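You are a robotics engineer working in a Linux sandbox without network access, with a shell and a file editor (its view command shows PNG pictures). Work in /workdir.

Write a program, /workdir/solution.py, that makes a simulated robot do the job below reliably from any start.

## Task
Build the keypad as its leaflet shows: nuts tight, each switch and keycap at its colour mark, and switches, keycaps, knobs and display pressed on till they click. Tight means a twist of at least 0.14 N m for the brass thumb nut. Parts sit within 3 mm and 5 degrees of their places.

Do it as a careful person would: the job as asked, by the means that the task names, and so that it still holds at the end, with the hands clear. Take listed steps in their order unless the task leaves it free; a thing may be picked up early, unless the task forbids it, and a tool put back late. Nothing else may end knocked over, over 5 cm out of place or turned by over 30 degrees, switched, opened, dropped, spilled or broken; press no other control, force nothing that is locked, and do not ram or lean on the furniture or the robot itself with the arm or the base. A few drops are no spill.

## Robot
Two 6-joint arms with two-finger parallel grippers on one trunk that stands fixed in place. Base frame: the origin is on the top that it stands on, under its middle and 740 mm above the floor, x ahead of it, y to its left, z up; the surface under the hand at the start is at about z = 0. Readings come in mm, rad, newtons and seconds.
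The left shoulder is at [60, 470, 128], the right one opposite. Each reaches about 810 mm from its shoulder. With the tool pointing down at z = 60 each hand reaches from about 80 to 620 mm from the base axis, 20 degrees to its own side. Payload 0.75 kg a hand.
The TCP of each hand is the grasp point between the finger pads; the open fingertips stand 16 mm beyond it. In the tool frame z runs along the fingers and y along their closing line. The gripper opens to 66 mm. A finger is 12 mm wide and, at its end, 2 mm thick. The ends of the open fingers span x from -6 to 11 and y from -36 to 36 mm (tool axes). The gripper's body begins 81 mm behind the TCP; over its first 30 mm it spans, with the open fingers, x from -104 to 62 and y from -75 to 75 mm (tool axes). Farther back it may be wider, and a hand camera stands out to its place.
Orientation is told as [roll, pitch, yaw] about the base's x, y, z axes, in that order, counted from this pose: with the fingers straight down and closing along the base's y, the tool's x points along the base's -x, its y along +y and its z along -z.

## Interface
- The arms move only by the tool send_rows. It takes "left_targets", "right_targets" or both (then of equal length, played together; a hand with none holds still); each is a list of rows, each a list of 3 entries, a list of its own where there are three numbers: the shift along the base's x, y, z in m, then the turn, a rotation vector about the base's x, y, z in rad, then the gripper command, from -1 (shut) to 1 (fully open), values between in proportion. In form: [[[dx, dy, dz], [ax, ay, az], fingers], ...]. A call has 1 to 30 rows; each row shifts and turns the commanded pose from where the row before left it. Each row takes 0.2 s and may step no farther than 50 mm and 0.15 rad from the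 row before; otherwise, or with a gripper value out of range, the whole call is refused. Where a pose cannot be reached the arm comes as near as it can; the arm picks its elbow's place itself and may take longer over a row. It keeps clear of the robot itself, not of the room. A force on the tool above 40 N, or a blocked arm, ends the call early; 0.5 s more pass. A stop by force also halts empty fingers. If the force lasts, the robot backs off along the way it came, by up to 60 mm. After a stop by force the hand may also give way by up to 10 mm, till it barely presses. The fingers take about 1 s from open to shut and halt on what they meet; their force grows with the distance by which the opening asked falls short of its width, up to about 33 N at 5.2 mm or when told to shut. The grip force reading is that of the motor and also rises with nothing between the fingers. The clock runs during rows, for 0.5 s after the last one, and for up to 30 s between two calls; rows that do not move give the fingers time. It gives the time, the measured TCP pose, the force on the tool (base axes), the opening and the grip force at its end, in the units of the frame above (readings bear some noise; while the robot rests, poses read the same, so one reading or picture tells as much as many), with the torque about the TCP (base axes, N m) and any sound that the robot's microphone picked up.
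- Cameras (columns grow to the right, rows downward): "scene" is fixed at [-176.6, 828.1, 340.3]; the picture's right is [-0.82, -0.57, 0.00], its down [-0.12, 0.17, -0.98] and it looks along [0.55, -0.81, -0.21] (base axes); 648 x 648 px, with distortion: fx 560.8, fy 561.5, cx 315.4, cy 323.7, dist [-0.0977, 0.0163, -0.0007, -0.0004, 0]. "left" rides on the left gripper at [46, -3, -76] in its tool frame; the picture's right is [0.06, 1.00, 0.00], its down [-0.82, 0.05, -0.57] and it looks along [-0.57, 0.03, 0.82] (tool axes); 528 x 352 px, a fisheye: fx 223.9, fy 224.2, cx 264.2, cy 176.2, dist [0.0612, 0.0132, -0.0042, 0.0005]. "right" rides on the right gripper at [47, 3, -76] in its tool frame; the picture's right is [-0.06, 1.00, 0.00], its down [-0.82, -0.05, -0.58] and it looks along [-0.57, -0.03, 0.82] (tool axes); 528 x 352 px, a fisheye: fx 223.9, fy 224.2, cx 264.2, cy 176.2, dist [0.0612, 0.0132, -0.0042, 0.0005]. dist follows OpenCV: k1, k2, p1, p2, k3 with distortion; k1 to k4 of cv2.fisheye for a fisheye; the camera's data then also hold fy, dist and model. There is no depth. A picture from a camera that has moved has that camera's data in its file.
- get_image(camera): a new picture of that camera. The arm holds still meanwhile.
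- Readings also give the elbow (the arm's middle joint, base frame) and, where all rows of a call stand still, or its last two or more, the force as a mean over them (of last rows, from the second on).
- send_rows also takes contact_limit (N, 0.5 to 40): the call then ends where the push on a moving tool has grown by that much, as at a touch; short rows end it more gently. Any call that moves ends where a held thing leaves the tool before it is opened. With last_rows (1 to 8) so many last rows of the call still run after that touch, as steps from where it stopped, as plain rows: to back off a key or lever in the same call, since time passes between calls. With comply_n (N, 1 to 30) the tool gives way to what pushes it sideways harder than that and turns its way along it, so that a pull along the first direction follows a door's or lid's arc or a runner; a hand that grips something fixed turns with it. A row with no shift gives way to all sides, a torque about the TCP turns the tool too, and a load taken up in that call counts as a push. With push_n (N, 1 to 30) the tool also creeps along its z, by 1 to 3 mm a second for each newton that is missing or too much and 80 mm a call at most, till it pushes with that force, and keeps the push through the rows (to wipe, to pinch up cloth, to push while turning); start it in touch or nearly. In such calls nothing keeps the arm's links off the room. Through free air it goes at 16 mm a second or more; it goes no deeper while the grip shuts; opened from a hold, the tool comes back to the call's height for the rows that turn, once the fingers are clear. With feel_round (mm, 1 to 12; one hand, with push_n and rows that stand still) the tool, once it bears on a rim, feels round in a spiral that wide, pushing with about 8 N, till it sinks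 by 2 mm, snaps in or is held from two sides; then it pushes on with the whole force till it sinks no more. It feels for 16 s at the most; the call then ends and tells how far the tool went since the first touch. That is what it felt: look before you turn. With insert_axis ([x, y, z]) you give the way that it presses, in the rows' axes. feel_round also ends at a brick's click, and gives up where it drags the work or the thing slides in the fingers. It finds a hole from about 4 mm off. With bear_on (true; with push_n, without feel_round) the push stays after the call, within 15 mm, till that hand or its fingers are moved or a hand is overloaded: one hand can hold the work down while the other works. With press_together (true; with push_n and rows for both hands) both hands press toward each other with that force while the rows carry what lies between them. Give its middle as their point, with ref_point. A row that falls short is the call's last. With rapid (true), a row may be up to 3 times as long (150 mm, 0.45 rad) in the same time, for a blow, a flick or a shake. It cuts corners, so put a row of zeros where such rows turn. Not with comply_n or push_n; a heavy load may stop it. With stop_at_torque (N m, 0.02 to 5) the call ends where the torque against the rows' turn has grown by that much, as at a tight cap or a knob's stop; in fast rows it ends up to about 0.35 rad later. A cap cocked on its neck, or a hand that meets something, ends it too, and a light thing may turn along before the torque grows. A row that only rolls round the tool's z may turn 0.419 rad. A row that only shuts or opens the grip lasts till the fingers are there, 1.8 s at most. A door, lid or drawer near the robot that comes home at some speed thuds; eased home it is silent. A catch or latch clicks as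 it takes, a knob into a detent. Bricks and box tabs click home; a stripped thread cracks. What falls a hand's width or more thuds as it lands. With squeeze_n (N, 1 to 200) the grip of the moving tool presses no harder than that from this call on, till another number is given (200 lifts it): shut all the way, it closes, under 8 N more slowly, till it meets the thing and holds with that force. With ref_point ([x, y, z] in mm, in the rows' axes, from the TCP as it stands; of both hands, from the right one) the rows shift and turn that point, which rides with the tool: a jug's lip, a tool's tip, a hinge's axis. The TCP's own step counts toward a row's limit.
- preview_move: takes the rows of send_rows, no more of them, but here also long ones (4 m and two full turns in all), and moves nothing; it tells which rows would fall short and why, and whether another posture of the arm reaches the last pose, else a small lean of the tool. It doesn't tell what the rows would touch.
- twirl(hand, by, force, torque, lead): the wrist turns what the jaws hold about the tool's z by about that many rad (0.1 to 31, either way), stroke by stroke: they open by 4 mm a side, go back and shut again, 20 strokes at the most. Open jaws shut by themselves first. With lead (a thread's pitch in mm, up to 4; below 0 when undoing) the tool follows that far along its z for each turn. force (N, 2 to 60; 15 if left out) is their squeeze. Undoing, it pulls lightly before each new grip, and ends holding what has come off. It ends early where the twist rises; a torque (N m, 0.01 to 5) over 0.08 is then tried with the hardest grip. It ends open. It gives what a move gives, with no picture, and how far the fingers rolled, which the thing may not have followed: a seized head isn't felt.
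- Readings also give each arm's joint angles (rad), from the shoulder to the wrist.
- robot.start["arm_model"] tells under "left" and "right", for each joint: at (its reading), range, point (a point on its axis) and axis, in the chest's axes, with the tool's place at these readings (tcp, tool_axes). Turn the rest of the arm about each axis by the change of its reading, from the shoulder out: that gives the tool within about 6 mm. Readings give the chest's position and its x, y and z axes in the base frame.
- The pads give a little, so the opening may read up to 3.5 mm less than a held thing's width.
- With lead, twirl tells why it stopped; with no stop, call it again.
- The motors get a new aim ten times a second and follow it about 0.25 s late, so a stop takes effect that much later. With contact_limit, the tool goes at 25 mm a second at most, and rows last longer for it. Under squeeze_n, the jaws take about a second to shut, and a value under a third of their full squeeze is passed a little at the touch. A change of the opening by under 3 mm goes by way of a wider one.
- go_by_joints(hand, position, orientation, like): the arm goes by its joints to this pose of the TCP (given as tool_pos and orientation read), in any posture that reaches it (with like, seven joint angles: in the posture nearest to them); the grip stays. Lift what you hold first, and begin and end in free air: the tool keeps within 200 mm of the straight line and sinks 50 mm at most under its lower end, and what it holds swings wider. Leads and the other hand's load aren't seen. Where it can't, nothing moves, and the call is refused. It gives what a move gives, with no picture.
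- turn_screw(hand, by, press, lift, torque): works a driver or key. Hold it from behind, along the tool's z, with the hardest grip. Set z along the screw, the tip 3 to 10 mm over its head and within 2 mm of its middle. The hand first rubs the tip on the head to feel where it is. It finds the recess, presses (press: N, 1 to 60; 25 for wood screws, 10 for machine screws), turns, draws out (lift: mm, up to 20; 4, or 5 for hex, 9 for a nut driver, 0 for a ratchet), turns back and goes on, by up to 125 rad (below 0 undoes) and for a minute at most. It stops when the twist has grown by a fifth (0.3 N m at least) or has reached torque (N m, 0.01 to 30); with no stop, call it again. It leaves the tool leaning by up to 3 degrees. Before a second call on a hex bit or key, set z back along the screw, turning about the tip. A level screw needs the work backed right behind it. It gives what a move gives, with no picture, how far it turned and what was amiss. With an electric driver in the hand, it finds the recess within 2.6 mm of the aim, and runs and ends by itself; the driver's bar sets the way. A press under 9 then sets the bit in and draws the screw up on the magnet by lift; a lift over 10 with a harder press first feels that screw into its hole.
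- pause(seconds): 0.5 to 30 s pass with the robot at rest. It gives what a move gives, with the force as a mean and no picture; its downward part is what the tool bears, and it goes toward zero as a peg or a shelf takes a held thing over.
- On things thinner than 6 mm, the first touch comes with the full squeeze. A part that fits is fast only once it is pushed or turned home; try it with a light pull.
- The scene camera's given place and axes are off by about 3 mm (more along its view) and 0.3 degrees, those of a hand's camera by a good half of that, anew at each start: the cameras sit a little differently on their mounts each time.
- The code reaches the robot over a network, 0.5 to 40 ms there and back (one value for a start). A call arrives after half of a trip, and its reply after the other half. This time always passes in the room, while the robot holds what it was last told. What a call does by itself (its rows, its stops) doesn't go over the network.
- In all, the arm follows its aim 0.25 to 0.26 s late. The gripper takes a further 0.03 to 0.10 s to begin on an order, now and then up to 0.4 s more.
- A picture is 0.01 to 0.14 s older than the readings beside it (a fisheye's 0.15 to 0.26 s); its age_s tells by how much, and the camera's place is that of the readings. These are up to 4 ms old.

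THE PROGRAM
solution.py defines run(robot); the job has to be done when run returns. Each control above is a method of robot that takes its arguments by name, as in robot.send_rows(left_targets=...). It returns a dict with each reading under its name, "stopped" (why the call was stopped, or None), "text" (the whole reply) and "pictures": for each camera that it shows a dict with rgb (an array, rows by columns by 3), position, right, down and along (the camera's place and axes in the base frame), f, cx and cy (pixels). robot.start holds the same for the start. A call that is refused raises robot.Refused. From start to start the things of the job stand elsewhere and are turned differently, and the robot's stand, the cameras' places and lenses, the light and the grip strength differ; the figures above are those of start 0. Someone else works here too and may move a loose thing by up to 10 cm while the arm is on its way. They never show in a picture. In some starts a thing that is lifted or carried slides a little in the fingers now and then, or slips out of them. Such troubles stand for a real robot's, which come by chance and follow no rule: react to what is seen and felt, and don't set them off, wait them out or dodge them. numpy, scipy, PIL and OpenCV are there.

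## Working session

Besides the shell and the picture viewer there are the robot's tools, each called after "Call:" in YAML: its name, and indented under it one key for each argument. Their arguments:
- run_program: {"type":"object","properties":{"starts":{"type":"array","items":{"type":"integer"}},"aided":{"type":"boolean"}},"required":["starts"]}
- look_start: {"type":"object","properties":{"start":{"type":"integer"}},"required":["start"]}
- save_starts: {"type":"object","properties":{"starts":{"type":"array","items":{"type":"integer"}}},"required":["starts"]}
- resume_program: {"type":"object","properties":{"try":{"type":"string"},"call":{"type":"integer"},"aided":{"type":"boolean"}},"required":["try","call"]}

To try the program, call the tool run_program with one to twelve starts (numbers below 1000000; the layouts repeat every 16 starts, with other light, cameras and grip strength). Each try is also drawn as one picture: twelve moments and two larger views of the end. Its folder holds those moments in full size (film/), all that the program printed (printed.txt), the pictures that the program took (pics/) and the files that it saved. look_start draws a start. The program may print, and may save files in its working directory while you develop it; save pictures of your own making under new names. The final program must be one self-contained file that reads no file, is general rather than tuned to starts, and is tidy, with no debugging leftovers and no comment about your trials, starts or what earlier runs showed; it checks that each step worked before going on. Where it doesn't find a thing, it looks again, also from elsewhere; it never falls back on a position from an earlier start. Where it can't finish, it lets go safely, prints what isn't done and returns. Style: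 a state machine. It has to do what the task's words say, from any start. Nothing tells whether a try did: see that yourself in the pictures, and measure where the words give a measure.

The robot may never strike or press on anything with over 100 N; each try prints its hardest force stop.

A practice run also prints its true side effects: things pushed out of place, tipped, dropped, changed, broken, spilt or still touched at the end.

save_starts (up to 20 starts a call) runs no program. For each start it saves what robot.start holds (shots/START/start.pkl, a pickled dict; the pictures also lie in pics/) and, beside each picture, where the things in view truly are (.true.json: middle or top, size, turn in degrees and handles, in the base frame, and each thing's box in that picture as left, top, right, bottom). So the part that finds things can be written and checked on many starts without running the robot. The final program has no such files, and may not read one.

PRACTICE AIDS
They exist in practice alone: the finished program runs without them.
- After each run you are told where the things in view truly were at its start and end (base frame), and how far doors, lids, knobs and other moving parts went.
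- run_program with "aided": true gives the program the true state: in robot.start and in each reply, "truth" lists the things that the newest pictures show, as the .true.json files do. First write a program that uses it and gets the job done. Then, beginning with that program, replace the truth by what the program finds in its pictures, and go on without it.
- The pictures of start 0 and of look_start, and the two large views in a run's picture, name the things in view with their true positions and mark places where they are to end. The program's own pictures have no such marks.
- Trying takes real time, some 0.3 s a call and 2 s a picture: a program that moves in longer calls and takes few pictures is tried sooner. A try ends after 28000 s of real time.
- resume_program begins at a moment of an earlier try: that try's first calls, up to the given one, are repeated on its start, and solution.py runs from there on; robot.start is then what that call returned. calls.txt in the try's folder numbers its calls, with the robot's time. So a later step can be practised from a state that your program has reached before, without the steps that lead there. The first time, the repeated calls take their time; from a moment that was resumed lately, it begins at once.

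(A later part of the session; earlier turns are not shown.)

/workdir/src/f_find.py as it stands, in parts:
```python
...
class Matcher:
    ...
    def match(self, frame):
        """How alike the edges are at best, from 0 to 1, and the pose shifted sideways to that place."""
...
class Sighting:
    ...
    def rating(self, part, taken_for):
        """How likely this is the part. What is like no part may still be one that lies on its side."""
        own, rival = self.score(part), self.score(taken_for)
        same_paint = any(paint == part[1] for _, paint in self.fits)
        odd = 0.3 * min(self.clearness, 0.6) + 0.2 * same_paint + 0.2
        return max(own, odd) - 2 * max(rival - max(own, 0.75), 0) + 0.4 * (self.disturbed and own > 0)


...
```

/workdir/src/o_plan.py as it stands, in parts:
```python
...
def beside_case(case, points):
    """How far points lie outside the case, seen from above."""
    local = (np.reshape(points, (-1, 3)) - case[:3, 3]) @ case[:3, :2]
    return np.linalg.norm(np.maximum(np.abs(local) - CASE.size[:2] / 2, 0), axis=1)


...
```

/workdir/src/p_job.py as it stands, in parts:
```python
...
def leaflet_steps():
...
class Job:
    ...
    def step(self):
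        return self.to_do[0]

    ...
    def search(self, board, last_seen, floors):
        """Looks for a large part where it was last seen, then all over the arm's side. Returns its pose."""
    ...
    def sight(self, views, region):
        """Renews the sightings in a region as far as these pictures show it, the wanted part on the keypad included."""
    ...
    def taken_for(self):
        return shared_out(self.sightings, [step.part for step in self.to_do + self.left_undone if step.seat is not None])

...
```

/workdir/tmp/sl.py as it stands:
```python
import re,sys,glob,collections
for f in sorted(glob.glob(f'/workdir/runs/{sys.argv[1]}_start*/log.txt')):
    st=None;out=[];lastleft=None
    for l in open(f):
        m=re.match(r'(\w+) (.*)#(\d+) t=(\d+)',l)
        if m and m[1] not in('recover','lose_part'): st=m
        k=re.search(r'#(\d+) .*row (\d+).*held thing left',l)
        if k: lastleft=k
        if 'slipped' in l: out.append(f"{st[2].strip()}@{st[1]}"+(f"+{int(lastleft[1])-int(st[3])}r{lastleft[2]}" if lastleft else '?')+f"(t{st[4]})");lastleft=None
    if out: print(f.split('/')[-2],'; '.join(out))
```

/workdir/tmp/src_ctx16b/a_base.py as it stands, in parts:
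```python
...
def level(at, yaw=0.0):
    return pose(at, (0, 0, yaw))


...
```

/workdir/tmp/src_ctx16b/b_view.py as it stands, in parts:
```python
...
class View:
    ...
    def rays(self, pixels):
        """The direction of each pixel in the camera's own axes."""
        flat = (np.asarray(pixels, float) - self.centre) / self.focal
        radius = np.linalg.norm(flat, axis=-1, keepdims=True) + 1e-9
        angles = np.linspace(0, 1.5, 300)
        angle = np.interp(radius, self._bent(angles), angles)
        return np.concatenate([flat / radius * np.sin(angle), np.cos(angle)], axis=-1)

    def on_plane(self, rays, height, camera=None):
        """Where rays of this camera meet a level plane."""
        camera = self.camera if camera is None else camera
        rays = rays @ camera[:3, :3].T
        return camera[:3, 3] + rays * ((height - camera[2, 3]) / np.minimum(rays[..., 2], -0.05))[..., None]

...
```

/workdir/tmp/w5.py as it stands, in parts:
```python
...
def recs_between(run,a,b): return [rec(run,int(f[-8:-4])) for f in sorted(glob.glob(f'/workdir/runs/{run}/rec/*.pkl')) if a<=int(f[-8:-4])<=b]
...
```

View /workdir/tmp/a.png

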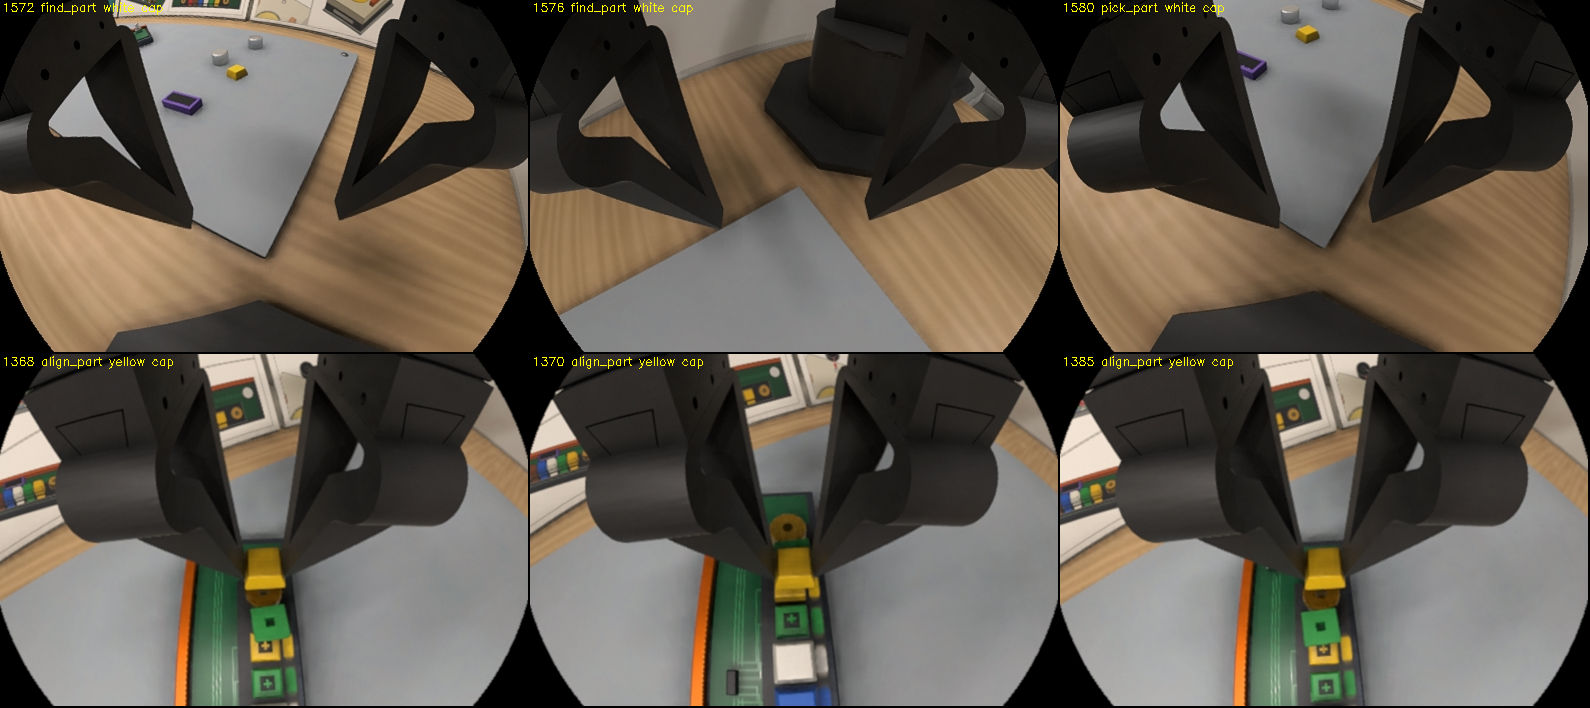

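```bash
cd /workdir; cat src/f_find.py
```

```text
# ---------------------------------------------------------------- finding the small parts

# Each part is (kind, paint), in the leaflet's order.
PARTS = ([("nut", "brass")] * 2 + [(kind, colour) for kind in ("switch", "cap") for colour in COLOURS]
         + [("display", "purple")] + [("knob", "grey")] * 2)
PAINT_HUES = {"red": 3, "brown": 20, "brass": 40, "yellow": 43, "green": 127, "blue": 220, "purple": 263}
FAINT_EDGE = 2.5
BLOB_CELL = 1.5
STRAY_FLOOR = 14.0      # about how high, in the case's frame, a part rests that has fallen onto the keypad
# How alike a part has to be to count as shown on the keypad.
SHOWN = {"nut": 0.55, "switch": 0.6, "cap": 0.6, "display": 0.6, "knob": 0.5}


def find_mat(views):
    """The corners of the grey mat, as far as it lies on the right arm's side."""
    grid = ground_grid((120, -500), (510, 150), MAT_TOP, 2.0)
    rgb = seen_from_above(views, [view.rgb for view in views], grid)[0]
    grey = (rgb[..., 0] - rgb[..., 2] < 0.15 * rgb.max(axis=2)) & (rgb.max(axis=2) > 90)
    grey = cv2.morphologyEx(grey.astype(np.uint8), cv2.MORPH_OPEN, np.ones((9, 9), np.uint8))
    _, labels, stats, _ = cv2.connectedComponentsWithStats(grey)
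    grey = labels == 1 + np.argmax(stats[1:, cv2.CC_STAT_AREA])
    xs, ys = grid[:, 0, 0], grid[0, :, 1]
    columns, rows = grey.sum(axis=0) > 80, grey.sum(axis=1) > 150
    near, far = xs[grey.argmax(axis=0)], xs[::-1][grey[::-1].argmax(axis=0)]
    slope, *_ = theilslopes(near[columns], ys[columns])
    near, far = (np.median((edge - slope * ys)[columns]) for edge in (near, far))
    end = np.median((ys[grey.argmax(axis=1)] + slope * xs)[rows])
    return apply(level((0, 0, 0), -slope), [(near, end, 0), (far, end, 0), (far, 400, 0), (near, 400, 0)])


def inside(corners, point):
    """How far a point lies inside a polygon; below 0 outside."""
    return cv2.pointPolygonTest(np.array(corners[:, :2], np.float32), (float(point[0]), float(point[1])), True)


def grey_share(view, points):
    """How many of these points show the grey of the mat rather than the table."""
    pixels = view.project(points)
    colours = sample(view.rgb, pixels)[view.shows(pixels)]
    return np.mean(np.r_[colours[:, 0] - colours[:, 2] < 0.15 * colours.max(axis=1), 0.5])


def floors_at(view, at):
    """The heights on which a small part may rest here, by the colour of the ground around it."""
    grey = grey_share(view, np.vstack([at + circle(diameter, 0) for diameter in (38, 48)]))
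    return [MAT_TOP] if grey > 0.8 else [0.0] if grey < 0.2 else [MAT_TOP, 0.0]


def strangeness(view):
    """How much each pixel differs from the ground around it."""
    total = cv2.blur(np.dstack([view.rgb, np.ones_like(view.free)]) * view.free[..., None], (41, 41))
    filled = np.where(view.free[..., None] > 0, view.rgb, total[..., :3] / (total[..., 3:] + 1e-6))
    width = int(55 * view.focal[0] / view.camera[2, 3]) | 1
    ground = cv2.medianBlur(np.clip(filled * 0.8, 0, 255).astype(np.uint8), min(width, 151)) / np.float32(0.8)
    return misfit(view.rgb - shaded(ground, view.rgb)).astype(np.float32)


def blobs(grid, strange):
    """The places of a grid where something small and round stands out from the ground, and how clearly."""
    width = 8 / BLOB_CELL
    image = cv2.GaussianBlur(strange, (0, 0), width)
    xx, yy, xy = (cv2.Sobel(image, cv2.CV_32F, *order) / 4 for order in ((2, 0), (0, 2), (1, 1)))
    roundness = (-(xx + yy) / 2 - np.hypot((xx - yy) / 2, xy)) * width ** 2
    peaks = (roundness == cv2.dilate(roundness, np.ones((21, 21), np.uint8))) & (roundness > 0.1)
    return list(zip(grid[peaks], roundness[peaks]))


def clear_views(views, at, count):
    """The nearest views that show all of a small part here."""
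    ring = at + circle(26, 0)
    usable = [view for view in views if near_camera(view, at, 1.3) and view.shows(view.project(ring)).mean() > 0.85]
    return sorted(usable, key=lambda view: np.linalg.norm(view.camera[:3, 3] - at))[:count]


def edge_field(rgb):
    """For each pixel the direction of its edge, as a doubled angle; 1 long where the edge is clear."""
    image = cv2.GaussianBlur(rgb.astype(np.float32) @ CONTRAST.T, (0, 0), 0.6)
    across, down = cv2.Sobel(image, -1, 1, 0) / 8, cv2.Sobel(image, -1, 0, 1) / 8
    field = np.dstack([np.sum(across ** 2 - down ** 2, axis=2), np.sum(2 * across * down, axis=2)])
    return field / (np.sum(across ** 2 + down ** 2, axis=2, keepdims=True) + np.float32(FAINT_EDGE ** 2))


def shows_ribs(shape, frame):
    """Whether this is a knob on its side: its ribs then glint, and it mirrors the colours around it."""
    return shape is SHAPES["knob"] and abs(frame[2, 2]) < 0.6


class Matcher:
    """Compares the edges of a drawn part with those of a picture, up to some mm around a point.

    With a paint, places of another colour count for less."""

    def __init__(self, view, at, shape, around, paint=None):
        radius = np.linalg.norm(shape.size) / 2
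        self.view, self.at, self.shape = view, at, shape
        self.small, large = Patch(view, at, radius), Patch(view, at, radius + around)
        self.field = edge_field(large.rgb) * cv2.erode(large.free, np.ones((5, 5), np.uint8))[..., None]
        self.power = np.sum(self.field ** 2, axis=2)
        self.painted = np.exp(-misfit(large.rgb - nearest_shade(large.rgb, paint))).astype(np.float32) if paint else None

    def match(self, frame):
        """How alike the edges are at best, from 0 to 1, and the pose shifted sideways to that place."""
        drawn = self.small.paint(self.shape, frame, self.shape.inks, np.float32((100, 100, 160)))
        template = edge_field(drawn)
        if shows_ribs(self.shape, frame):
            axis = complex(*unit(self.view.project(self.at + frame[:3, 2]) - self.view.project(self.at)))
            side = cv2.erode((drawn[..., 2] < 105).astype(np.float32), np.ones((3, 3), np.uint8))
            template -= side[..., None] * np.float32(0.6 * np.array([(axis ** 2).real, (axis ** 2).imag]))
        covered = cv2.dilate((drawn[..., 2] < 130).astype(np.float32), np.ones((3, 3), np.uint8))
        power = cv2.matchTemplate(self.power, covered, cv2.TM_CCORR) + np.sum(template ** 2)
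        scores = 2 * cv2.matchTemplate(self.field, template, cv2.TM_CCORR) / power
        if self.painted is not None:
            body = ((drawn[..., 0] > 85) & (drawn[..., 2] < drawn[..., 0] + 20)).astype(np.float32)
            scores *= np.minimum(0.4 + cv2.matchTemplate(self.painted, body, cv2.TM_CCORR) / (body.sum() + 3), 1)
        _, score, _, pixel = cv2.minMaxLoc(scores)
        pixel = self.view.project(self.at) + pixel - (len(scores) - 1) / 2
        return score, pose(self.view.on_plane(self.view.rays(pixel), self.at[2]) - self.at) @ frame


def paint_of(patches, kind, frame):
    """The paint, among those of this kind of part, that its colour comes nearest to; None if it is like none."""
    shape, totals = SHAPES[kind], np.full((2, 4), 1e-6)
    for patch in patches:
        cover = patch.cover(shape, frame)[..., 1:]
        glare = (patch.rgb.min(axis=2) > 175) & (kind in ("nut", "knob", "display"))
        for material in (BODY, BLACK):
            weights = cover[..., shape.materials[1:] == material].sum(axis=2) ** 4 * patch.free * (1 - 0.95 * glare)
            totals[material] += np.r_[np.tensordot(weights, patch.rgb), weights.sum()]
    body, black = (totals[:, :3] / totals[:, 3:]).astype(np.float32)
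    if body.max() < 45 or kind == "switch" and black.max() > 0.8 * body.max() and np.ptp(black) > np.ptp(body) / 2 - 8:
        return None
    hue, saturation, _ = cv2.cvtColor(body.reshape(1, 1, 3), cv2.COLOR_RGB2HSV).ravel()
    paints = [paint for other, paint in PARTS if other == kind]
    if saturation < (0.4 if shows_ribs(shape, frame) else 0.1 if shape.mirrors and not 80 < hue < 170 else 0.24):
        paint = next((paint for paint in paints if paint not in PAINT_HUES), None)
    else:
        apart = {paint: abs(wrap(hue - PAINT_HUES[paint], 360)) for paint in paints if paint in PAINT_HUES}
        paint = min((paint for paint in apart if apart[paint] < 35), key=apart.get, default=None)
    return paint if paint and body.max() > (PAINTS[paint][1] + 0.08) * max(PAINTS[paint][0]) else None


def patches_of(views, kind, frame):
    shape = SHAPES[kind]
    return [Patch(view, apply(frame, shape.middle), np.linalg.norm(shape.size) / 2 + 7) for view in views]


def likeness(views, kind, frame, paint=None):
    """How well a part in this pose matches the edges in the pictures."""
    shape = SHAPES[kind]
    return float(np.mean([Matcher(view, apply(frame, shape.middle), shape, 0, paint).match(frame)[0] for view in views]))


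def guesses(view, at, kind, floor, tilts, around, paint=None):
    """For each tilt, how alike the best match is and its pose; the best first."""
    shape, found = SHAPES[kind], []
    for tilt in np.radians(tilts):
        period = 2 * np.pi if tilt % np.pi else shape.period
        frames = [shape.resting(at, floor, yaw, tilt) for yaw in np.arange(0, period - 0.01, np.pi / 12).tolist() or [0]]
        middle = view.on_plane(view.rays(view.project(at)), apply(frames[0], shape.middle)[2])
        matcher = Matcher(view, middle, shape, around, paint)
        found.append(max((matcher.match(pose(np.r_[(middle - at)[:2], 0]) @ frame) for frame in frames), key=first))
    return sorted(found, key=first, reverse=True)


def standing_parts(view, at, floor, around):
    """For each part that may stand here, a keycap also on its head: how alike it is, and its pose."""
    fits = {}
    for kind, shape in SHAPES.items():
        score, frame = guesses(view, at, kind, floor, (0, 180) if kind == "cap" else (0,), around + 6 * (kind == "display"))[0]
        patches = patches_of([view], kind, frame)
        paint = score > 0.4 and paint_of(patches, kind, frame)
        if paint:
            frame = fit_shape(patches, (kind, paint), frame, (2, 2, 0, 0, 0, 0.15 * bool(shape.period)), (1, 0))
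            fits[kind, paint] = max(score, likeness([view], kind, frame)) + 0.1 * (paint in ("grey", "white")), frame
    return fits


def in_depth(view, other, kind, frame, paint):
    """A pose that fits one picture, shifted along its line of sight to where it fits the other one best."""
    middle = apply(frame, SHAPES[kind].middle)
    depths = np.arange(-24 if middle[2] > 24 else -12, 7.6, 1.5)
    options = [pose(unit(middle - view.camera[:3, 3]) * depth) @ frame for depth in depths]
    return max(options, key=lambda option: likeness([other], kind, option, paint))


def is_known(kind, frame, known):
    """Whether a part in this pose would have its middle at one of the known places."""
    return any(np.linalg.norm(apply(frame, SHAPES[kind].middle) - place) < 6 for place in known)


def lying_parts(views, at, floor, kind, wanted, known):
    """Fits one kind of part to two pictures, in any way that it can lie or lean, leaving out the known places.

    The wanted paint is looked for first."""
    shape, fits = SHAPES[kind], {}

    def fitted(frame, margins):
        patches = patches_of(views, kind, frame)
        paint = paint_of(patches, kind, frame)
        if paint:
            spreads = (4, 4, 4, 0.25, 0.25, 0.25 * bool(shape.period or tilt_of(frame)))
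            frame = fit_shape(patches, (kind, paint), frame, spreads, margins)
            faint = {"grey": True, "white": tilt_of(frame) < 1, "brass": 1 < tilt_of(frame) < 2.4}.get(paint, False)
            paint, fit = paint_of(patches, kind, frame), (likeness(views, kind, frame) + 0.1 * faint, frame)
        if paint and not is_known(kind, frame, known):
            fits[kind, paint] = max(fit, fits.get((kind, paint), fit), key=first)

    for view, other in (views, views[::-1]):
        for _, frame in guesses(view, at, kind, floor, shape.rests, 18, wanted)[:3]:
            fitted(in_depth(view, other, kind, frame, wanted), (2, 2, 1, 1, 0, 0))
    for _, frame in list(fits.values()):
        fitted(frame, (1, 1, 0, 0))
    return fits


def knob_places(views, region):
    """The places that look like a knob, which hardly stands out from the mat but by its edges."""
    found = []
    for at in ground_grid(region[0], region[1], 15, 30.0).reshape(-1, 3):
        for view in clear_views(views, at, 1):
            score, frame = guesses(view, at, "knob", MAT_TOP, (0,), 18)[0]
            found += [(apply(frame, (0, 0, 4)), score)] if score > 0.45 else []
    return sorted(found, key=lambda entry: -entry[1])


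class Sighting:
    """Something small that stands out from the ground, with the parts that it is like."""

    def __init__(self, at, clearness, fits, disturbed=False, floor=None):
        self.at, self.clearness = at, clearness
        self.disturbed = disturbed      # whether it may have fallen or been knocked
        self.floor = floor              # about how high it rests, if it lies on the keypad
        self.ruled_out, self.views = set(), []
        self.tried = []                 # the tool poses with which the hand has reached for it
        self.take(fits)

    def take(self, fits):
        """Takes over these fits, each a likeness and a pose by its part, and the place of a convincing one."""
        self.fits = fits
        score, part = self.best()
        if score > 0.75:
            self.at = self.middle(part)

    def best(self):
        return max(((score, part) for part, (score, _) in self.fits.items()), default=(0, None))

    def score(self, part):
        return self.fits.get(part, (0,))[0]

    def middle(self, part):
        return apply(self.fits[part][1], SHAPES[part[0]].middle)

    def inspect(self, look, part, known):
        """Fits the parts to a close picture, and to a second one unless the first plainly shows one that stands upright.

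        known are the middles of other parts, which do not count."""
        self.views, at = [look([])], self.at
        floors = [self.floor] if self.floor else floors_at(self.views[0], at)
        fits = {} if self.floor else standing_parts(self.views[0], at, np.mean(floors), 14)
        self.take({other: fit for other, fit in fits.items() if not is_known(other[0], fit[1], known)})
        score, seen = self.best()
        plain = score > (0.86 if seen == part else 0.97) and tilt_of(self.fits[seen][1]) < 1
        if not plain or self.disturbed or len(floors) > 1:
            self.at, fits = self.at if seen == part else at, {}
            self.views.append(look(self.views))
            for kind in {other[0] for other in PARTS if other[1] == part[1] or self.score(other) > 0.7}:
                fits.update(lying_parts(self.views, self.at, np.mean(floors), kind, part[1], known))
            self.take(fits)

    def try_lying(self, views, part):
        """Notes how like this part it looks, in any way that the part can lie."""
        kind, paint = part
        for view in clear_views(views, self.at, 2):
            score, frame = guesses(view, self.at, kind, np.mean(floors_at(view, self.at)), SHAPES[kind].rests, 10, paint)[0]
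            if score > max(0.55, self.score(part)) and paint_of(patches_of([view], kind, frame), kind, frame) == paint:
                self.fits[part] = min(score, 0.74), frame

    def split_off(self, part):
        """Keeps the fits that lie where that of this part does. Returns sightings for the convincing ones among the rest."""
        beside = [other for other in self.fits if np.linalg.norm(self.middle(other) - self.middle(part)) > 11]
        others = [Sighting(self.at, 0.5, {other: self.fits[other]}) for other in beside if self.score(other) > 0.75]
        self.fits = {other: fit for other, fit in self.fits.items() if other not in beside}
        self.at = self.middle(part)
        return others

    def rating(self, part, taken_for):
        """How likely this is the part. What is like no part may still be one that lies on its side."""
        own, rival = self.score(part), self.score(taken_for)
        same_paint = any(paint == part[1] for _, paint in self.fits)
        odd = 0.3 * min(self.clearness, 0.6) + 0.2 * same_paint + 0.2
        return max(own, odd) - 2 * max(rival - max(own, 0.75), 0) + 0.4 * (self.disturbed and own > 0)


def shared_out(sightings, parts):
    """The part that each sighting is taken for, if each of these parts goes to the one that is most like it."""
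    parts, taken_for = list(parts), {}
    matches = [(score, sighting, part) for sighting in sightings for part, (score, _) in sighting.fits.items()]
    for _, sighting, part in sorted(matches, key=first, reverse=True):
        if part in parts and sighting not in taken_for:
            parts.remove(part)
            taken_for[sighting] = part
    return taken_for


def find_sightings(views, footprint, region):
    """The small things that lie in a region, outside the footprint of the case."""
    def sighted(places):
        for at, clearness in places:
            if beside_feet(at) > 12 and inside(footprint, at) < -6 and clear_views(views, at, 1):
                options = [standing_parts(view, at, np.mean(floors_at(view, at)), 8) for view in clear_views(views, at, 2)]
                yield Sighting(at, clearness, {part: fit for option in options for part, fit in option.items()
                                               if fit[0] >= max(other.get(part, fit)[0] for other in options)})

    def is_new(at):
        return all(np.linalg.norm((at - other)[:2]) > 10 for other in taken)

    grid = ground_grid(region[0], region[1], 12, BLOB_CELL)
    strange = seen_from_above(views, [strangeness(view) for view in views], grid)[0]
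    places = blobs(grid, strange)
    for at, _ in knob_places(views, region):
        taken = [other for other, _ in places]
        places += [(at, 0.1)] if is_new(at) else []
    sightings = distinct(sighted(places))
    # Two things side by side make one blob. The second one shows once the first is left out.
    for sighting in sightings:
        score, part = sighting.best()
        if score > 0.85:
            strange[np.linalg.norm((grid - sighting.at)[..., :2], axis=2) < SHAPES[part[0]].size[0] / 2 + 4] = 0
    taken = [sighting.at for sighting in sightings]
    return distinct(sightings + list(sighted(blob for blob in blobs(grid, strange) if blob[1] > 0.2 and is_new(blob[0]))))


def find_strays(views, case, part, twins):
    """Sightings of a part that may have fallen onto the keypad; twins are the places of things that look like it."""
    (kind, paint), floor, sightings = part, case[2, 3] + STRAY_FLOOR, []
    for at in apply(case, ground_grid((-110, -22), (111, 23), 20, 22.0).reshape(-1, 3)):
        views_here = clear_views(views, at, 2)
        for view, other in zip(views_here, views_here[::-1]):
            score, frame = guesses(view, at, kind, floor, SHAPES[kind].rests, 12, paint)[0]
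            if score > 0.5:
                frame = in_depth(view, other, kind, frame, paint)
                score, middle = likeness(views_here, kind, frame, paint), apply(frame, SHAPES[kind].middle)
                if score > 0.45 and all(np.linalg.norm((middle - place)[:2]) > 10 for place in twins):
                    sightings.append(Sighting(middle, 0.25, {part: (score, frame)}, score > 0.78, floor))
    return distinct(sightings)[:3]


def distinct(sightings):
    """One sighting for each place, the most convincing first."""
    kept = []
    for sighting in sorted(sightings, key=lambda entry: -entry.best()[0]):
        kept += [sighting] if all(np.linalg.norm((sighting.at - other.at)[:2]) > 14 for other in kept) else []
    return kept
```

```bash
cd /workdir; cat tmp/h1.py | head -30; cat tmp/w7.py | head -20; python3 tmp/sl.py 034 | cut -c1-230 | head -60
```

```text
exec(open('/workdir/tmp/dev.py').read())
import re
ims=[]
def rec(run,n):
    d=pickle.load(open(f'/workdir/runs/{run}/rec/%04d.pkl'%n,'rb'));c=Calibration(d['h']);c.values=d['cal'];c.mount=d['mount'];c.blur=d['blur'];v=View(d['pic'],c,d['op'],d['gains']);v.tag=d['tag'];v.truth={t['name']:t for t in d['truth'] or []};v.n=n;return v
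if __name__=='__main__':
  for s in sys.argv[2:]:
    run='029_start'+s;L=open(f'/workdir/runs/{run}/log.txt').read()
    for m in re.finditer(r'hold #(\d+) loose \[(.*?)\] (\S+) taken \[(.*?)\] (\S+) at \[(.*?)\]',L):
        v=rec(run,int(m[1]))
        if not re.search(sys.argv[1],v.tag): continue
        ims.append(label(crop(v.in_tool(),(2.5,0,15),30,3),f'{s} {v.n} {m[5]} {m[6]}'))
  show(ims[:32],8)
exec(open('/workdir/tmp/w5.py').read())
R='033_start138'
def tri(pairs):
    A=np.zeros((3,3));b=np.zeros(3)
    for n,px in pairs:
        v=rec(R,n);d=unit(v.on_plane(v.rays(np.array(px,float)),20)-v.camera[:3,3]);P=np.eye(3)-np.outer(d,d);A+=P;b+=P@v.camera[:3,3]
    return np.linalg.solve(A,b)
k1=tri([(601,(271,93)),(605,(789-530,103)),(625,(258,468-354)),(652,(863-530,423-354))]);k2=tri([(601,(229,180)),(608,(1430-1060,76)),(625,(127,481-354)),(655,(1366-1060,588-354))])
print(k1,k2)
if __name__=='x' and sys.argv[0].endswith('w7.py'):
  ims=[]
  for at,ns in ((k1,(601,608,625,629,652,655,695,698)),(k2,(601,608,625,629,655,695,698))):
    for n in ns: ims.append(label(crop(rec(R,n),at,25,5),str(n)))
  show(ims,5)
034_start144 brown switch@check_hold+1r9(t1224); green switch@align_part+9r4(t1435); red cap@check_hold+1r14(t2398); red cap@check_hold+1r10(t2664); white cap@align_part+5r9(t2874); white cap@align_part+1r10(t2935)
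034_start145 green switch@pick_part+15r3(t1609)
034_start146 green switch@check_hold+1r13(t1091); brown cap@check_hold+1r8(t1455); white cap@align_part+1r12(t1968)
034_start147 circuit board@pick_board+10r1(t414); purple display@set_part_down+1r8(t1842)
034_start148 switch plate@lay_board+1r9(t401); green switch@align_part+5r4(t1509); red cap@check_hold+1r23(t1703); brown cap@check_hold+1r21(t1958)
034_start149 brass nut@align_part+11r8(t635); brass nut@set_part_down+4r10(t836)
034_start151 blue switch@check_hold+1r11(t1217); white switch@align_part+3r13(t1350)
034_start152 damper@pick_board+7r3(t305); yellow switch@press_part+1r3(t1321); yellow switch@set_part_down+1r15(t1405)
034_start155 yellow switch@pick_part?(t1643); yellow cap@align_part+1r13(t2338)
034_start156 yellow switch@pick_part?(t1140); white cap@pick_part?(t1554); green cap@pick_part?(t1658)
034_start157 circuit board@lay_board+1r9(t273); circuit board@lay_board+1r12(t306); red switch@set_part_down+3r12(t1286); green switch@check_hold+1r18(t1650)
034_start158 green switch@check_hold+1r20(t1448); green switch@check_hold+1r13(t1571); green cap@check_hold+1r26(t2132)
```

```bash
cd /workdir; cat > tmp/x2.py <<'E'
import sys;args=sys.argv[1:];sys.argv=['x']
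exec(open('/workdir/tmp/w5.py').read())
class Fake: pass
def job_at(run,n):
    J=Job.__new__(Job);steps=leaflet_steps();J.done=[];J.left_undone=[];J.sightings=[];cur=None
    for l in open(f'/workdir/runs/{run}/log.txt'):
        m=re.search(r'#(\d+)',l)
        if m and int(m[1])>n: break
        m=re.match(r'  case #\d+ \[(.*?)\] \[(.*?)\]',l)
        if m: J.case=level(np.array(m[1].split(),float),np.radians(float(m[2].split()[2])))
        m=re.match(r'DONE (.*) failures',l)
        if m:
            s=[s for s in steps if s.name==m[1]]
            if s: steps.remove(s[0]);J.done.append(s[0])
        m=re.match(r'lose_part (.*) #',l)
        if m: cur=m[1]
    J.to_do=[s for s in steps if s.name==cur][:1];J.to_do+=[s for s in steps if s not in J.to_do];return J
TN={'cap':'keycap','switch':'key switch'}
def test(run):
    L=open(f'/workdir/runs/{run}/log.txt').read()
    for m in re.finditer(r'^lose_part (\w+) (cap|switch|knob|nut|display) #(\d+)',L,re.M):
        n=int(m[3]);V=[v for v in recs_between(run,n,n+12) if v.tag.startswith('lose_part')]
        name=f'{m[1]} {TN.get(m[2],m[2])}';T=[v.truth[name] for v in recs_between(run,n,n+16) if name in v.truth]
        J=job_at(run,n);t=time.time()
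        at=np.mean([v.on_plane(v.rays(np.array([264,100.])),15) for v in V],0)
        if not T: print(run,n,name,'no truth');continue
        c=np.array(T[0]['centre']);on=beside_case(J.case,c)[0]<0
        if not on and len(args)<2: print(run,n,name,c,'off keypad');continue
        J.sight(V,np.clip(c[:2]+[[-130],[130]],*SMALL_PARTS_REGION));tf=J.taken_for();part=J.step.part
        R=sorted(J.sightings,key=lambda s:-s.rating(part,tf.get(s)))[:3]
        print(run,n,name,c,T[0]['tilt'],'%.0fs'%(time.time()-t),[('%.2f'%s.rating(part,tf.get(s)),(s.at-c).round().tolist(),bool(s.floor)) for s in R],flush=True)
if __name__=='x' and args:
    for s in args[0].split(','): test('034_start'+s)
E
(timeout 500 python3 tmp/x2.py 144,146,147,148,149 > tmp/o1.txt 2>&1 &  timeout 500 python3 tmp/x2.py 151,152,155,156,157,158 > tmp/o2.txt 2>&1; wait); cat tmp/o1.txt tmp/o2.txt
```

```text
034_start144 649 brown key switch [ 332. -201.   15.] off keypad
034_start144 772 green key switch [322. -49.  34.] off keypad
034_start144 1286 red keycap [ 281. -152.   13.] off keypad
034_start144 1416 red keycap [ 283. -170.   13.] off keypad
034_start144 1530 white keycap [276. -86.  13.] off keypad
034_start144 1559 white keycap [364. -52.  34.] off keypad
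034_start146 588 green key switch [ 289. -144.   15.] off keypad
034_start146 769 brown keycap [ 456. -549.    5.] off keypad
034_start146 1012 white keycap [ 291. -130.   16.] off keypad
034_start147 996 purple display no truth
034_start148 786 green key switch [ 344. -187.   15.] off keypad
034_start148 873 red keycap [258. -72.  13.] off keypad
034_start148 989 brown keycap [302. -94.  16.] off keypad
034_start149 345 brass nut no truth
034_start149 425 brass nut no truth
034_start151 624 blue key switch [ 364. -366.   15.] off keypad
034_start151 689 white key switch [306. -35.  33.] off keypad
034_start152 705 yellow key switch [274.  25.  32.] off keypad
034_start152 729 yellow key switch [ 291. -218.   16.] off keypad
034_start155 853 yellow key switch [319. -38.  33.] off keypad
034_start155 1164 yellow keycap no truth
034_start156 603 yellow key switch [330. -86.  16.] off keypad
034_start156 802 white keycap [ 327. -340.   13.] off keypad
034_start156 858 green keycap no truth
034_start157 675 red key switch [ 262. -201.   15.] off keypad
034_start157 858 green key switch [333. -68.  16.] off keypad
034_start158 773 green key switch [324. -94.  16.] off keypad
034_start158 826 green key switch [ 238. -167.   15.] off keypad
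034_start158 1113 green keycap no truth
```

```bash
cd /workdir; python3 - <<'E'
s=open('tmp/x2.py').read()
s=s.replace("beside_case(J.case,c)[0]<0","beside_case(J.case,c)[0]<1")
s=s.replace("        if not T:","        T=T or [dict(centre=c,tilt=-1) for k,c in {1164:(265,20,26),858:(363,-52,42),1113:None}.items() if k==n and c]\n        if not T:")
open('tmp/x2.py','w').write(s)
E
grep -n "lose_part green cap" runs/034_start147/log.txt
(timeout 560 python3 tmp/x2.py 144,146,147,148,149 all > tmp/o1.txt 2>&1 &  timeout 560 python3 tmp/x2.py 151,152,155,156,157,158 all > tmp/o2.txt 2>&1; wait); cat tmp/o1.txt tmp/o2.txt
```

```text
034_start144 649 brown key switch [ 332. -201.   15.] 0 12s [('1.00', [-3.0, -1.0, 0.0], False), ('0.55', [-95.0, 206.0, 22.0], True), ('0.52', [28.0, 130.0, 21.0], True)]
034_start144 772 green key switch [322. -49.  34.] 7 21s [('1.32', [-4.0, -1.0, -0.0], True), ('0.60', [-86.0, 58.0, 14.0], True), ('0.54', [-65.0, 66.0, 13.0], True)]
034_start144 1286 red keycap [ 281. -152.   13.] 180 13s [('1.20', [-3.0, -1.0, -0.0], False), ('0.76', [-23.0, 148.0, 15.0], True), ('0.63', [-7.0, 139.0, 15.0], True)]
034_start144 1416 red keycap [ 283. -170.   13.] 0 8s [('1.18', [-27.0, 173.0, 10.0], True), ('1.08', [-4.0, -1.0, -0.0], False), ('0.65', [-10.0, 162.0, 10.0], True)]
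034_start144 1530 white keycap [276. -86.  13.] 0 16s [('0.97', [-3.0, -1.0, -0.0], False), ('0.67', [77.0, 63.0, 20.0], True), ('0.66', [30.0, 52.0, 18.0], True)]
034_start144 1559 white keycap [364. -52.  34.] 107 12s [('0.78', [-4.0, -1.0, 0.0], True), ('0.67', [-58.0, 18.0, -3.0], True), ('0.48', [-0.0, -18.0, 0.0], True)]
034_start146 588 green key switch [ 289. -144.   15.] 144 14s [('0.74', [-4.0, 0.0, -3.0], False), ('0.58', [-27.0, 179.0, 15.0], True), ('0.55', [93.0, 49.0, 22.0], True)]
034_start146 769 brown keycap [ 456. -549.    5.] 180 0s []
034_start146 1012 white keycap [ 291. -130.   16.] 107 10s [('0.81', [-6.0, 1.0, -3.0], False), ('0.68', [22.0, 98.0, 13.0], True), ('0.23', [-82.0, 130.0, -4.0], False)]
034_start147 996 purple display no truth
034_start148 786 green key switch [ 344. -187.   15.] 0 15s [('1.07', [0.0, -7.0, 0.0], False), ('0.56', [25.0, 66.0, 37.0], True), ('0.53', [-7.0, 94.0, 13.0], True)]
034_start148 873 red keycap [258. -72.  13.] 180 11s [('1.27', [3.0, -5.0, -0.0], False), ('1.19', [26.0, 35.0, 9.0], True), ('0.78', [41.0, 20.0, 11.0], True)]
034_start148 989 brown keycap [302. -94.  16.] 103 13s [('1.32', [-2.0, 43.0, 9.0], True), ('0.74', [2.0, -6.0, -4.0], False), ('0.55', [-12.0, 62.0, 9.0], True)]
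034_start149 345 brass nut no truth
034_start149 425 brass nut no truth
034_start151 624 blue key switch [ 364. -366.   15.] 0 3s [('1.01', [8.0, -3.0, 0.0], False), ('0.30', [114.0, -49.0, -3.0], False), ('0.24', [22.0, -49.0, -3.0], False)]
034_start151 689 white key switch [306. -35.  33.] 13 24s [('1.30', [8.0, -4.0, -1.0], True), ('0.55', [-23.0, 18.0, -6.0], True), ('0.51', [-59.0, 95.0, -0.0], True)]
034_start152 705 yellow key switch [274.  25.  32.] 20 31s [('1.25', [-7.0, 1.0, -2.0], True), ('1.21', [95.0, -71.0, 5.0], True), ('0.59', [-29.0, 15.0, 6.0], True)]
034_start152 729 yellow key switch [ 291. -218.   16.] 96 4s [('0.74', [-6.0, 0.0, -4.0], False), ('0.66', [80.0, 173.0, 14.0], True), ('0.08', [103.0, -60.0, -1.0], False)]
034_start155 853 yellow key switch [319. -38.  33.] 62 21s [('1.19', [83.0, -14.0, 2.0], True), ('0.63', [-39.0, 79.0, 0.0], True), ('0.48', [-1.0, 3.0, -1.0], True)]
034_start155 1164 yellow keycap [265  20  26] -1 15s [('1.41', [-1.0, 3.0, 1.0], True), ('1.23', [137.0, -71.0, 8.0], True), ('1.23', [15.0, 23.0, 7.0], True)]
034_start156 603 yellow key switch [330. -86.  16.] 96 16s [('0.74', [0.0, -2.0, -4.0], False), ('0.67', [37.0, 24.0, 9.0], True), ('0.63', [-89.0, 93.0, 22.0], True)]
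034_start156 802 white keycap [ 327. -340.   13.] 0 3s [('1.06', [-1.0, -2.0, -0.0], False), ('0.69', [130.0, -78.0, -1.0], False), ('0.47', [100.0, -14.0, 2.0], False)]
034_start156 858 green keycap [363 -52  42] -1 12s [('1.40', [-11.0, -4.0, -8.0], True), ('1.21', [-37.0, 14.0, -15.0], True), ('0.57', [-151.0, 74.0, -14.0], True)]
034_start157 675 red key switch [ 262. -201.   15.] 0 4s [('1.10', [7.0, -1.0, 0.0], False), ('0.23', [-85.0, -130.0, -3.0], False), ('0.01', [6.0, 65.0, 0.0], False)]
034_start157 858 green key switch [333. -68.  16.] 96 14s [('0.74', [6.0, -4.0, -4.0], False), ('0.69', [83.0, 14.0, 20.0], True), ('0.59', [57.0, 1.0, 9.0], True)]
034_start158 773 green key switch [324. -94.  16.] 96 16s [('0.68', [83.0, 53.0, 24.0], True), ('0.68', [-8.0, 1.0, -1.0], False), ('0.63', [-29.0, 114.0, 10.0], True)]
034_start158 826 green key switch [ 238. -167.   15.] 0 17s [('1.01', [-5.0, 1.0, 0.0], False), ('0.74', [-7.0, 212.0, 12.0], True), ('0.58', [178.0, 138.0, 12.0], True)]
034_start158 1113 green keycap no truth
```

```bash
cd /workdir; cat runs/034_start*/log.txt | grep "^trouble in" | sed -E 's/(red|brown|blue|white|green|yellow|grey|purple|brass) //; s/row [0-9]+/row/; s/[0-9]+ N/N/' | cut -c1-130 | sort | uniq -c | sort -rn; cat src/o_plan.py
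```

```text
     71 trouble in find_part: can't multiply sequence by non-int of type 'numpy.bool'
     24 trouble in lose_part: can't multiply sequence by non-int of type 'numpy.bool'
     12 trouble in check_hold: the right arm was stopped on its way: stopped in row (right hand): the held thing left the tool; the comman
      9 trouble in pick_part: the right arm was stopped on its way: stopped in row (right hand): the force on the tool passed its limit at
      8 trouble in align_part: the right arm was stopped on its way: stopped in row (right hand): the held thing left the tool; the comman
      6 trouble in set_part_down: the right arm was stopped on its way: stopped in row (right hand): the force on the tool passed its limi
      6 trouble in press_again: the cap popped out
      5 trouble in take_back: the cap is not home
      4 trouble in set_part_down: the right arm was stopped on its way: stopped in row (right hand): the held thing left the tool; the com
      4 trouble in drop_it: let fall
      3 trouble in start_nut: the nut came down beside the stud's middle
      3 trouble in press_part: the cap did not go in
      3 trouble in pick_part: the fingers missed the cap
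      3 trouble in lay_board: the left arm was stopped on its way: stopped in row (left hand): the held thing left the tool; the commanded
      2 trouble in lay_board: the circuit board did not go over the studs
      2 trouble in find_part: the switch is not where it had been
      2 trouble in find_part: the right arm was stopped on its way: out of reach
      2 trouble in align_part: the case was not where it had been
      1 trouble in press_part: the switch did not go in
      1 trouble in press_again: the right arm was stopped on its way: stopped in row (right hand): the force on the tool passed its limit 
      1 trouble in pick_part: the switch is no longer in the hand
      1 trouble in pick_board: the damper is no longer in the hand
      1 trouble in pick_board: the circuit board is no longer in the hand
      1 trouble in lose_part: the right arm was stopped on its way: out of reach
      1 trouble in lay_board: the switch plate did not go over the studs
      1 trouble in find_part: the right hand cannot look at [ 106. -355.   12.]
      1 trouble in find_part: the right hand cannot look at [ 104. -355.    8.]
      1 trouble in find_part: the nut is not where it had been
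      1 trouble in find_part: the cap is not where it had been


# ---------------------------------------------------------------- choosing grips and places

# For each kind of part: how high above its underside the fingertips take it; the height of its underside in the
# case's frame where it first meets its seat, where it has surely found it and where it is home; the hardest push.
Fitting = namedtuple("Fitting", "tips entry found home force")
FITTINGS = {"nut": Fitting(4, STUD_TOP, 20, 16.6, 0), "switch": Fitting(7.5, 16.6, 14.3, 11.6, 16),
            "cap": Fitting(3.5, 26.6, 21.3, 22.6, 14), "display": Fitting(3, 15.6, 13.8, 11.6, 16),
            "knob": Fitting(4, 30.5, 26, 20, 18)}
TIGHT = 0.14            # the twist of a tight nut, in N m
NUT_OFF_MIDDLE = 2.5    # a nut is held nearer to the tool's axis than the middle of the fingertips is
LETTING_GO = 20         # how much wider than a part the fingers open, so that they do not brush it on their way up
STUD_GAP = 34           # how far they open around a stud or the nut on it
# A finger's cross-sections, each as z, its back and its front along x, and its thickness; and points that fill it.
FINGER_CUTS = np.array([(-35, -20, 20.5, 40), (-22, -15.4, 17.5, 19), (16.2, -1.4, 8.5, 2)])
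FINGER = np.array([(x, y, z) for z in np.linspace(-35, 16.2, 10)
                   for back, front, thick in [[np.interp(z, FINGER_CUTS[:, 0], column) for column in FINGER_CUTS.T[1:]]]
                   for x, y in product(np.linspace(back, front, 4), np.linspace(0, thick, 3))])
# part is the pose of the part, tool that of the tool in the part's frame; direct grips are fit for mounting it.
Grip = namedtuple("Grip", "cost part tool width gap direct")
# end is -1 or 1 along the case, grip the tool's pose in the case's frame, way the poses that the case goes through.
Drag = namedtuple("Drag", "worth side end grip way")


def clearance(points, boxes):
    """How far the points stay from the table and from boxes, each a pose and two corners; below 0 inside."""
    least = points[:, 2].min()
    for frame, (low, high) in boxes:
        local = (points - frame[:3, 3]) @ frame[:3, :3]
        beyond = np.maximum(low - local, local - high)
        least = min(least, np.min(np.linalg.norm(np.maximum(beyond, 0), axis=1) + np.minimum(beyond.max(axis=1), 0)))
    return least


def finger_points(gap):
    """Points all over the fingers, in the tool's frame."""
    return np.vstack([(FINGER + (0, gap / 2, 0)) * (1, sign, 1) for sign in (1, -1)])


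def crowding(tool, gap, boxes):
    """The cost of the fingers and the gripper's body coming near to other things."""
    return shortfall([clearance(apply(tool, finger_points(gap)), boxes) / 2.2, clearance(apply(tool, GRIPPER_BODY), boxes) / 12])


def direct_grip(kind):
    """The tool pose, in a small part's frame, that is fit for mounting it."""
    tool = grip_pose(FITTINGS[kind].tips * UP, (kind == "display") * np.pi / 2)
    return tool @ pose((NUT_OFF_MIDDLE * (kind == "nut"), 0, 0))


def grips(side, kind, frame, boxes):
    """The ways to take hold of a small part, one for each way that the hand can point."""
    shape, options, middle = SHAPES[kind], [], apply(frame, SHAPES[kind].middle)
    boxes = [box for box in boxes if clearance(middle[None] + 30 * UP, [box]) < 40 or clearance(middle[None], [box]) < 80]
    if not shape.period and tilt_of(frame) > 0.1:
        frame = frame @ level((0, 0, 0), np.arctan2(-frame[2, 0], frame[2, 1]))

    def rated(cost, part, tool, width, direct, wider=0.0):
        if (part @ tool)[2, 2] > -0.6:
            return []
        cost += 2 * strain(side, part @ tool) + 2 * abs((part @ tool)[2, 1])
        return [Grip(cost + crowding(part @ tool, width + wider + room, boxes) + extra, part, tool, width, width + wider + room, direct)
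                for room, extra in ((15, 0), (7, 0.4)) if cost < 7]

    def best_depth(cost, part, tool, width, wider):
        """tool has its TCP in the part's middle. A part that has to turn between the fingers is taken low down."""
        tool = tool @ pose(-TIPS)
        sunk = [(depth, pose(-depth * part[2, :3]) @ tool) for depth in (3, 1.5)] if wider > 3 else [
            (depth, tool @ pose(depth * UP)) for depth in (3, 1, -1, -3)]
        return sorted((grip for depth, tool in sunk for grip in rated(cost - depth / 8, part, tool, width, False, wider)),
                      key=first)[:1]

    # Close to the arm's foot the hand cannot always square up to the part.
    skews = (0, 0.3, -0.3, 0.6, -0.6) if beside_feet(middle) < 85 else (0,)
    for quarter in np.arange(0, 3.99, 1 if shape.period else 1 / 3):
        lengthwise = kind == "display" and quarter % 2 == 1
        part = frame @ level((0, 0, 0), (quarter - lengthwise) * np.pi / 2)
        width = shape.size[0 if lengthwise else 1]
        if tilt_of(frame) < 0.12 and lengthwise == (kind == "display"):
            options += sorted(rated(0, part, direct_grip(kind), width, True), key=first)[:1]
        for skew, lean in product(skews, np.radians(range(-150, 151, 10))):
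            tool = nudged(grip_pose(shape.middle, lengthwise * np.pi / 2, lean) @ pose(TIPS), np.r_[0, 0, 0, skew * part[2, :3]])
            options += best_depth(1 + abs(lean) + abs(skew), part, tool, width, 14 * abs(skew))
    # Where a part is hemmed in, any grip from above will do that gets it out.
    yaws = np.arange(24) * np.pi / 12
    spans = [(apply(frame, shape.corners) - middle) @ (-np.sin(yaw), np.cos(yaw), 0) for yaw in yaws]
    least = min(np.ptp(span) for span in spans)
    for (yaw, span), lean in product(zip(yaws, spans), (0, 0.35, -0.35)):
        tool, wider = grip_pose(middle, yaw, lean) @ pose(TIPS + (0, (span.max() + span.min()) / 2, 0)), np.ptp(span) - least
        options += best_depth(4 + abs(lean) + wider / 5, frame, inverse(frame) @ tool, least, wider) if wider < 8 else []
    return options


def setting_down(side, kind, held, at, boxes):
    """The tool pose that sets a held part down on this point as nearly upright as the arm can."""
    options = []
    for yaw, lean in product(np.arange(12) * np.pi / 6, np.arange(-0.85, 0.66, 0.05)):
        tool = grip_pose(at, yaw, lean)
        lowest = min(SHAPES[kind].lowest(tool @ held), apply(tool, finger_points(20))[:, 2].min())
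        tool = raised(tool, at[2] - lowest)
        cost = 3 * tilt_of(tool @ held) + strain(side, tool) + strain(side, raised(tool, 60))
        options.append((cost + shortfall([clearance(apply(tool, GRIPPER_BODY), boxes) / 15]), tool))
    return min(options, key=first)[1]


def board_grips():
    """The tool poses that hold a board by its long edges, with the nearer hole in the camera's view."""
    return [grip_pose((-32 * np.cos(yaw), 0, -1.5), yaw) for yaw in (0, np.pi)]


def board_view(frame, tool):
    """The tool pose from which to look at a board that is taken or laid down with this grip."""
    return raised(frame @ tool @ pose((40, 0, 0)), 42)


def by_header(tool):
    """The same grip, moved onto the header of the circuit board."""
    return pose(HEADER.mean(axis=0) - 3.5 * UP - apply(tool, TIPS)) @ tool


def footprint(board, frame):
    return apply(frame, square(*board.size[:2]))


def awkwardness(case, boards_left, mat):
    """How badly the case lies for the arms that have to work on it."""
    ends = apply(case, [(x, y + CIRCUIT.seat[1], 0) for x, y in ENCODERS])
    room = [(575 - reach_of("right", ends).max()) / 35, (ends[:, 0].min() - 150) / 40, (440 - ends[:, 0].max()) / 30,
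            (min(inside(mat, corner) for corner in footprint(CASE, case)) + 15) / 20]
    if boards_left:
        room.append((575 - reach_of("left", apply(case, [(0, 0, 0), (0, STUD_Y, 0)])).max()) / 30)
    return shortfall(room)


def beside_case(case, points):
    """How far points lie outside the case, seen from above."""
    local = (np.reshape(points, (-1, 3)) - case[:3, 3]) @ case[:3, :2]
    return np.linalg.norm(np.maximum(np.abs(local) - CASE.size[:2] / 2, 0), axis=1)


def dragged(case, end, goal):
    """The poses that the case goes through as the stud at one end (-1 or 1) is lifted and led to its goal.

    The feet at the other end trail behind it, like the wheel of a barrow."""
    stud, feet = (end * STUD_X[1], STUD_Y, 0), (-end * 110, 0, 0)
    frames = [level(case[:3, 3], yaw_of(case))]
    start = apply(frames[0], stud)
    stop = np.r_[apply(goal, stud)[:2], start[2]]
    for at in np.linspace(start, stop, 2 + int(np.linalg.norm(stop - start) / 8))[1:]:
        before, after = (complex(*(point - apply(frames[-1], feet))[:2]) for point in (apply(frames[-1], stud), at))
        frames.append(level(at, yaw_of(frames[-1]) + np.angle(after / before)) @ pose(-np.array(stud)))
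    return frames


def next_drag(case, goal, mat, top, boxes, side_in_use):
    """The drag that brings the case nearest to its goal, or None; top is the height from which the studs stand free.

    An end whose feet are off the mat comes first, or they would catch on its edge."""
    options = []
    for side, end, yaw, lean in product(SHOULDERS, (-1, 1), np.arange(12) * np.pi / 6, (0, 0.3, -0.3, 0.5, -0.5)):
        grip = grip_pose((end * STUD_X[1], STUD_Y, top + 5 * abs(lean)), yaw, lean)

        def within_reach(frame):
            return span_of(side, frame @ grip) < 612 and strain(side, eased(side, frame @ grip, 585)) < 1

        way = list(takewhile(within_reach, dragged(case, end, goal))) if within_reach(case) else []
        if len(way) > 2:
            overhang = 25 - min(inside(mat, corner) for corner in apply(case, square(0, 40, 0, (end * 110, 0))))
            ease = 4 * (side == side_in_use) + 2 * abs(np.cos(yaw)) + 0.5 * end * np.cos(yaw) - 10 * abs(lean)
            ease -= 3 * min(strain(side, case @ grip), 2) + 20 * crowding(case @ raised(grip, 3), STUD_GAP, boxes)
            options.append(Drag(len(way) + np.interp(overhang, (0, 20, 30), (0, 10, 60)) + ease, side, end, grip, way))
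    return max(options, key=first, default=None)


def in_the_way(way, goal, points):
    """Which small parts, given by their middles, the case would touch on this way or crowd at its goal."""
    return (np.min([beside_case(frame, points) for frame in way], axis=0) < 22) | (beside_case(goal, points) < 32)


def place_for_case(case, boards_left, mat, boards, parts):
    """A pose for the case that the arms reach well and that keeps clear of boards and parts, given as points."""
    options = []
    for x, y, yaw in product(range(250, 371, 10), range(-110, 41, 10), np.radians(range(-60, 61, 10))):
        goal = level((x, y, case[2, 3]), yaw_of(case) + wrap(yaw - yaw_of(case), np.pi))
        way = np.linalg.norm(step_to(case, goal) * (1, 1, 0, 0, 0, 100))
        near_boards = shortfall(beside_case(goal, boards).min(initial=100) / 15 - 0.5)
        options.append((awkwardness(goal, boards_left, mat) + near_boards + way / 3000, goal))
    options = [(cost + 0.15 * in_the_way(line(case, goal, 20), goal, parts).sum(), goal) for cost, goal in sorted(options, key=first)[:100]]
    return min(options, key=first)[1]
```

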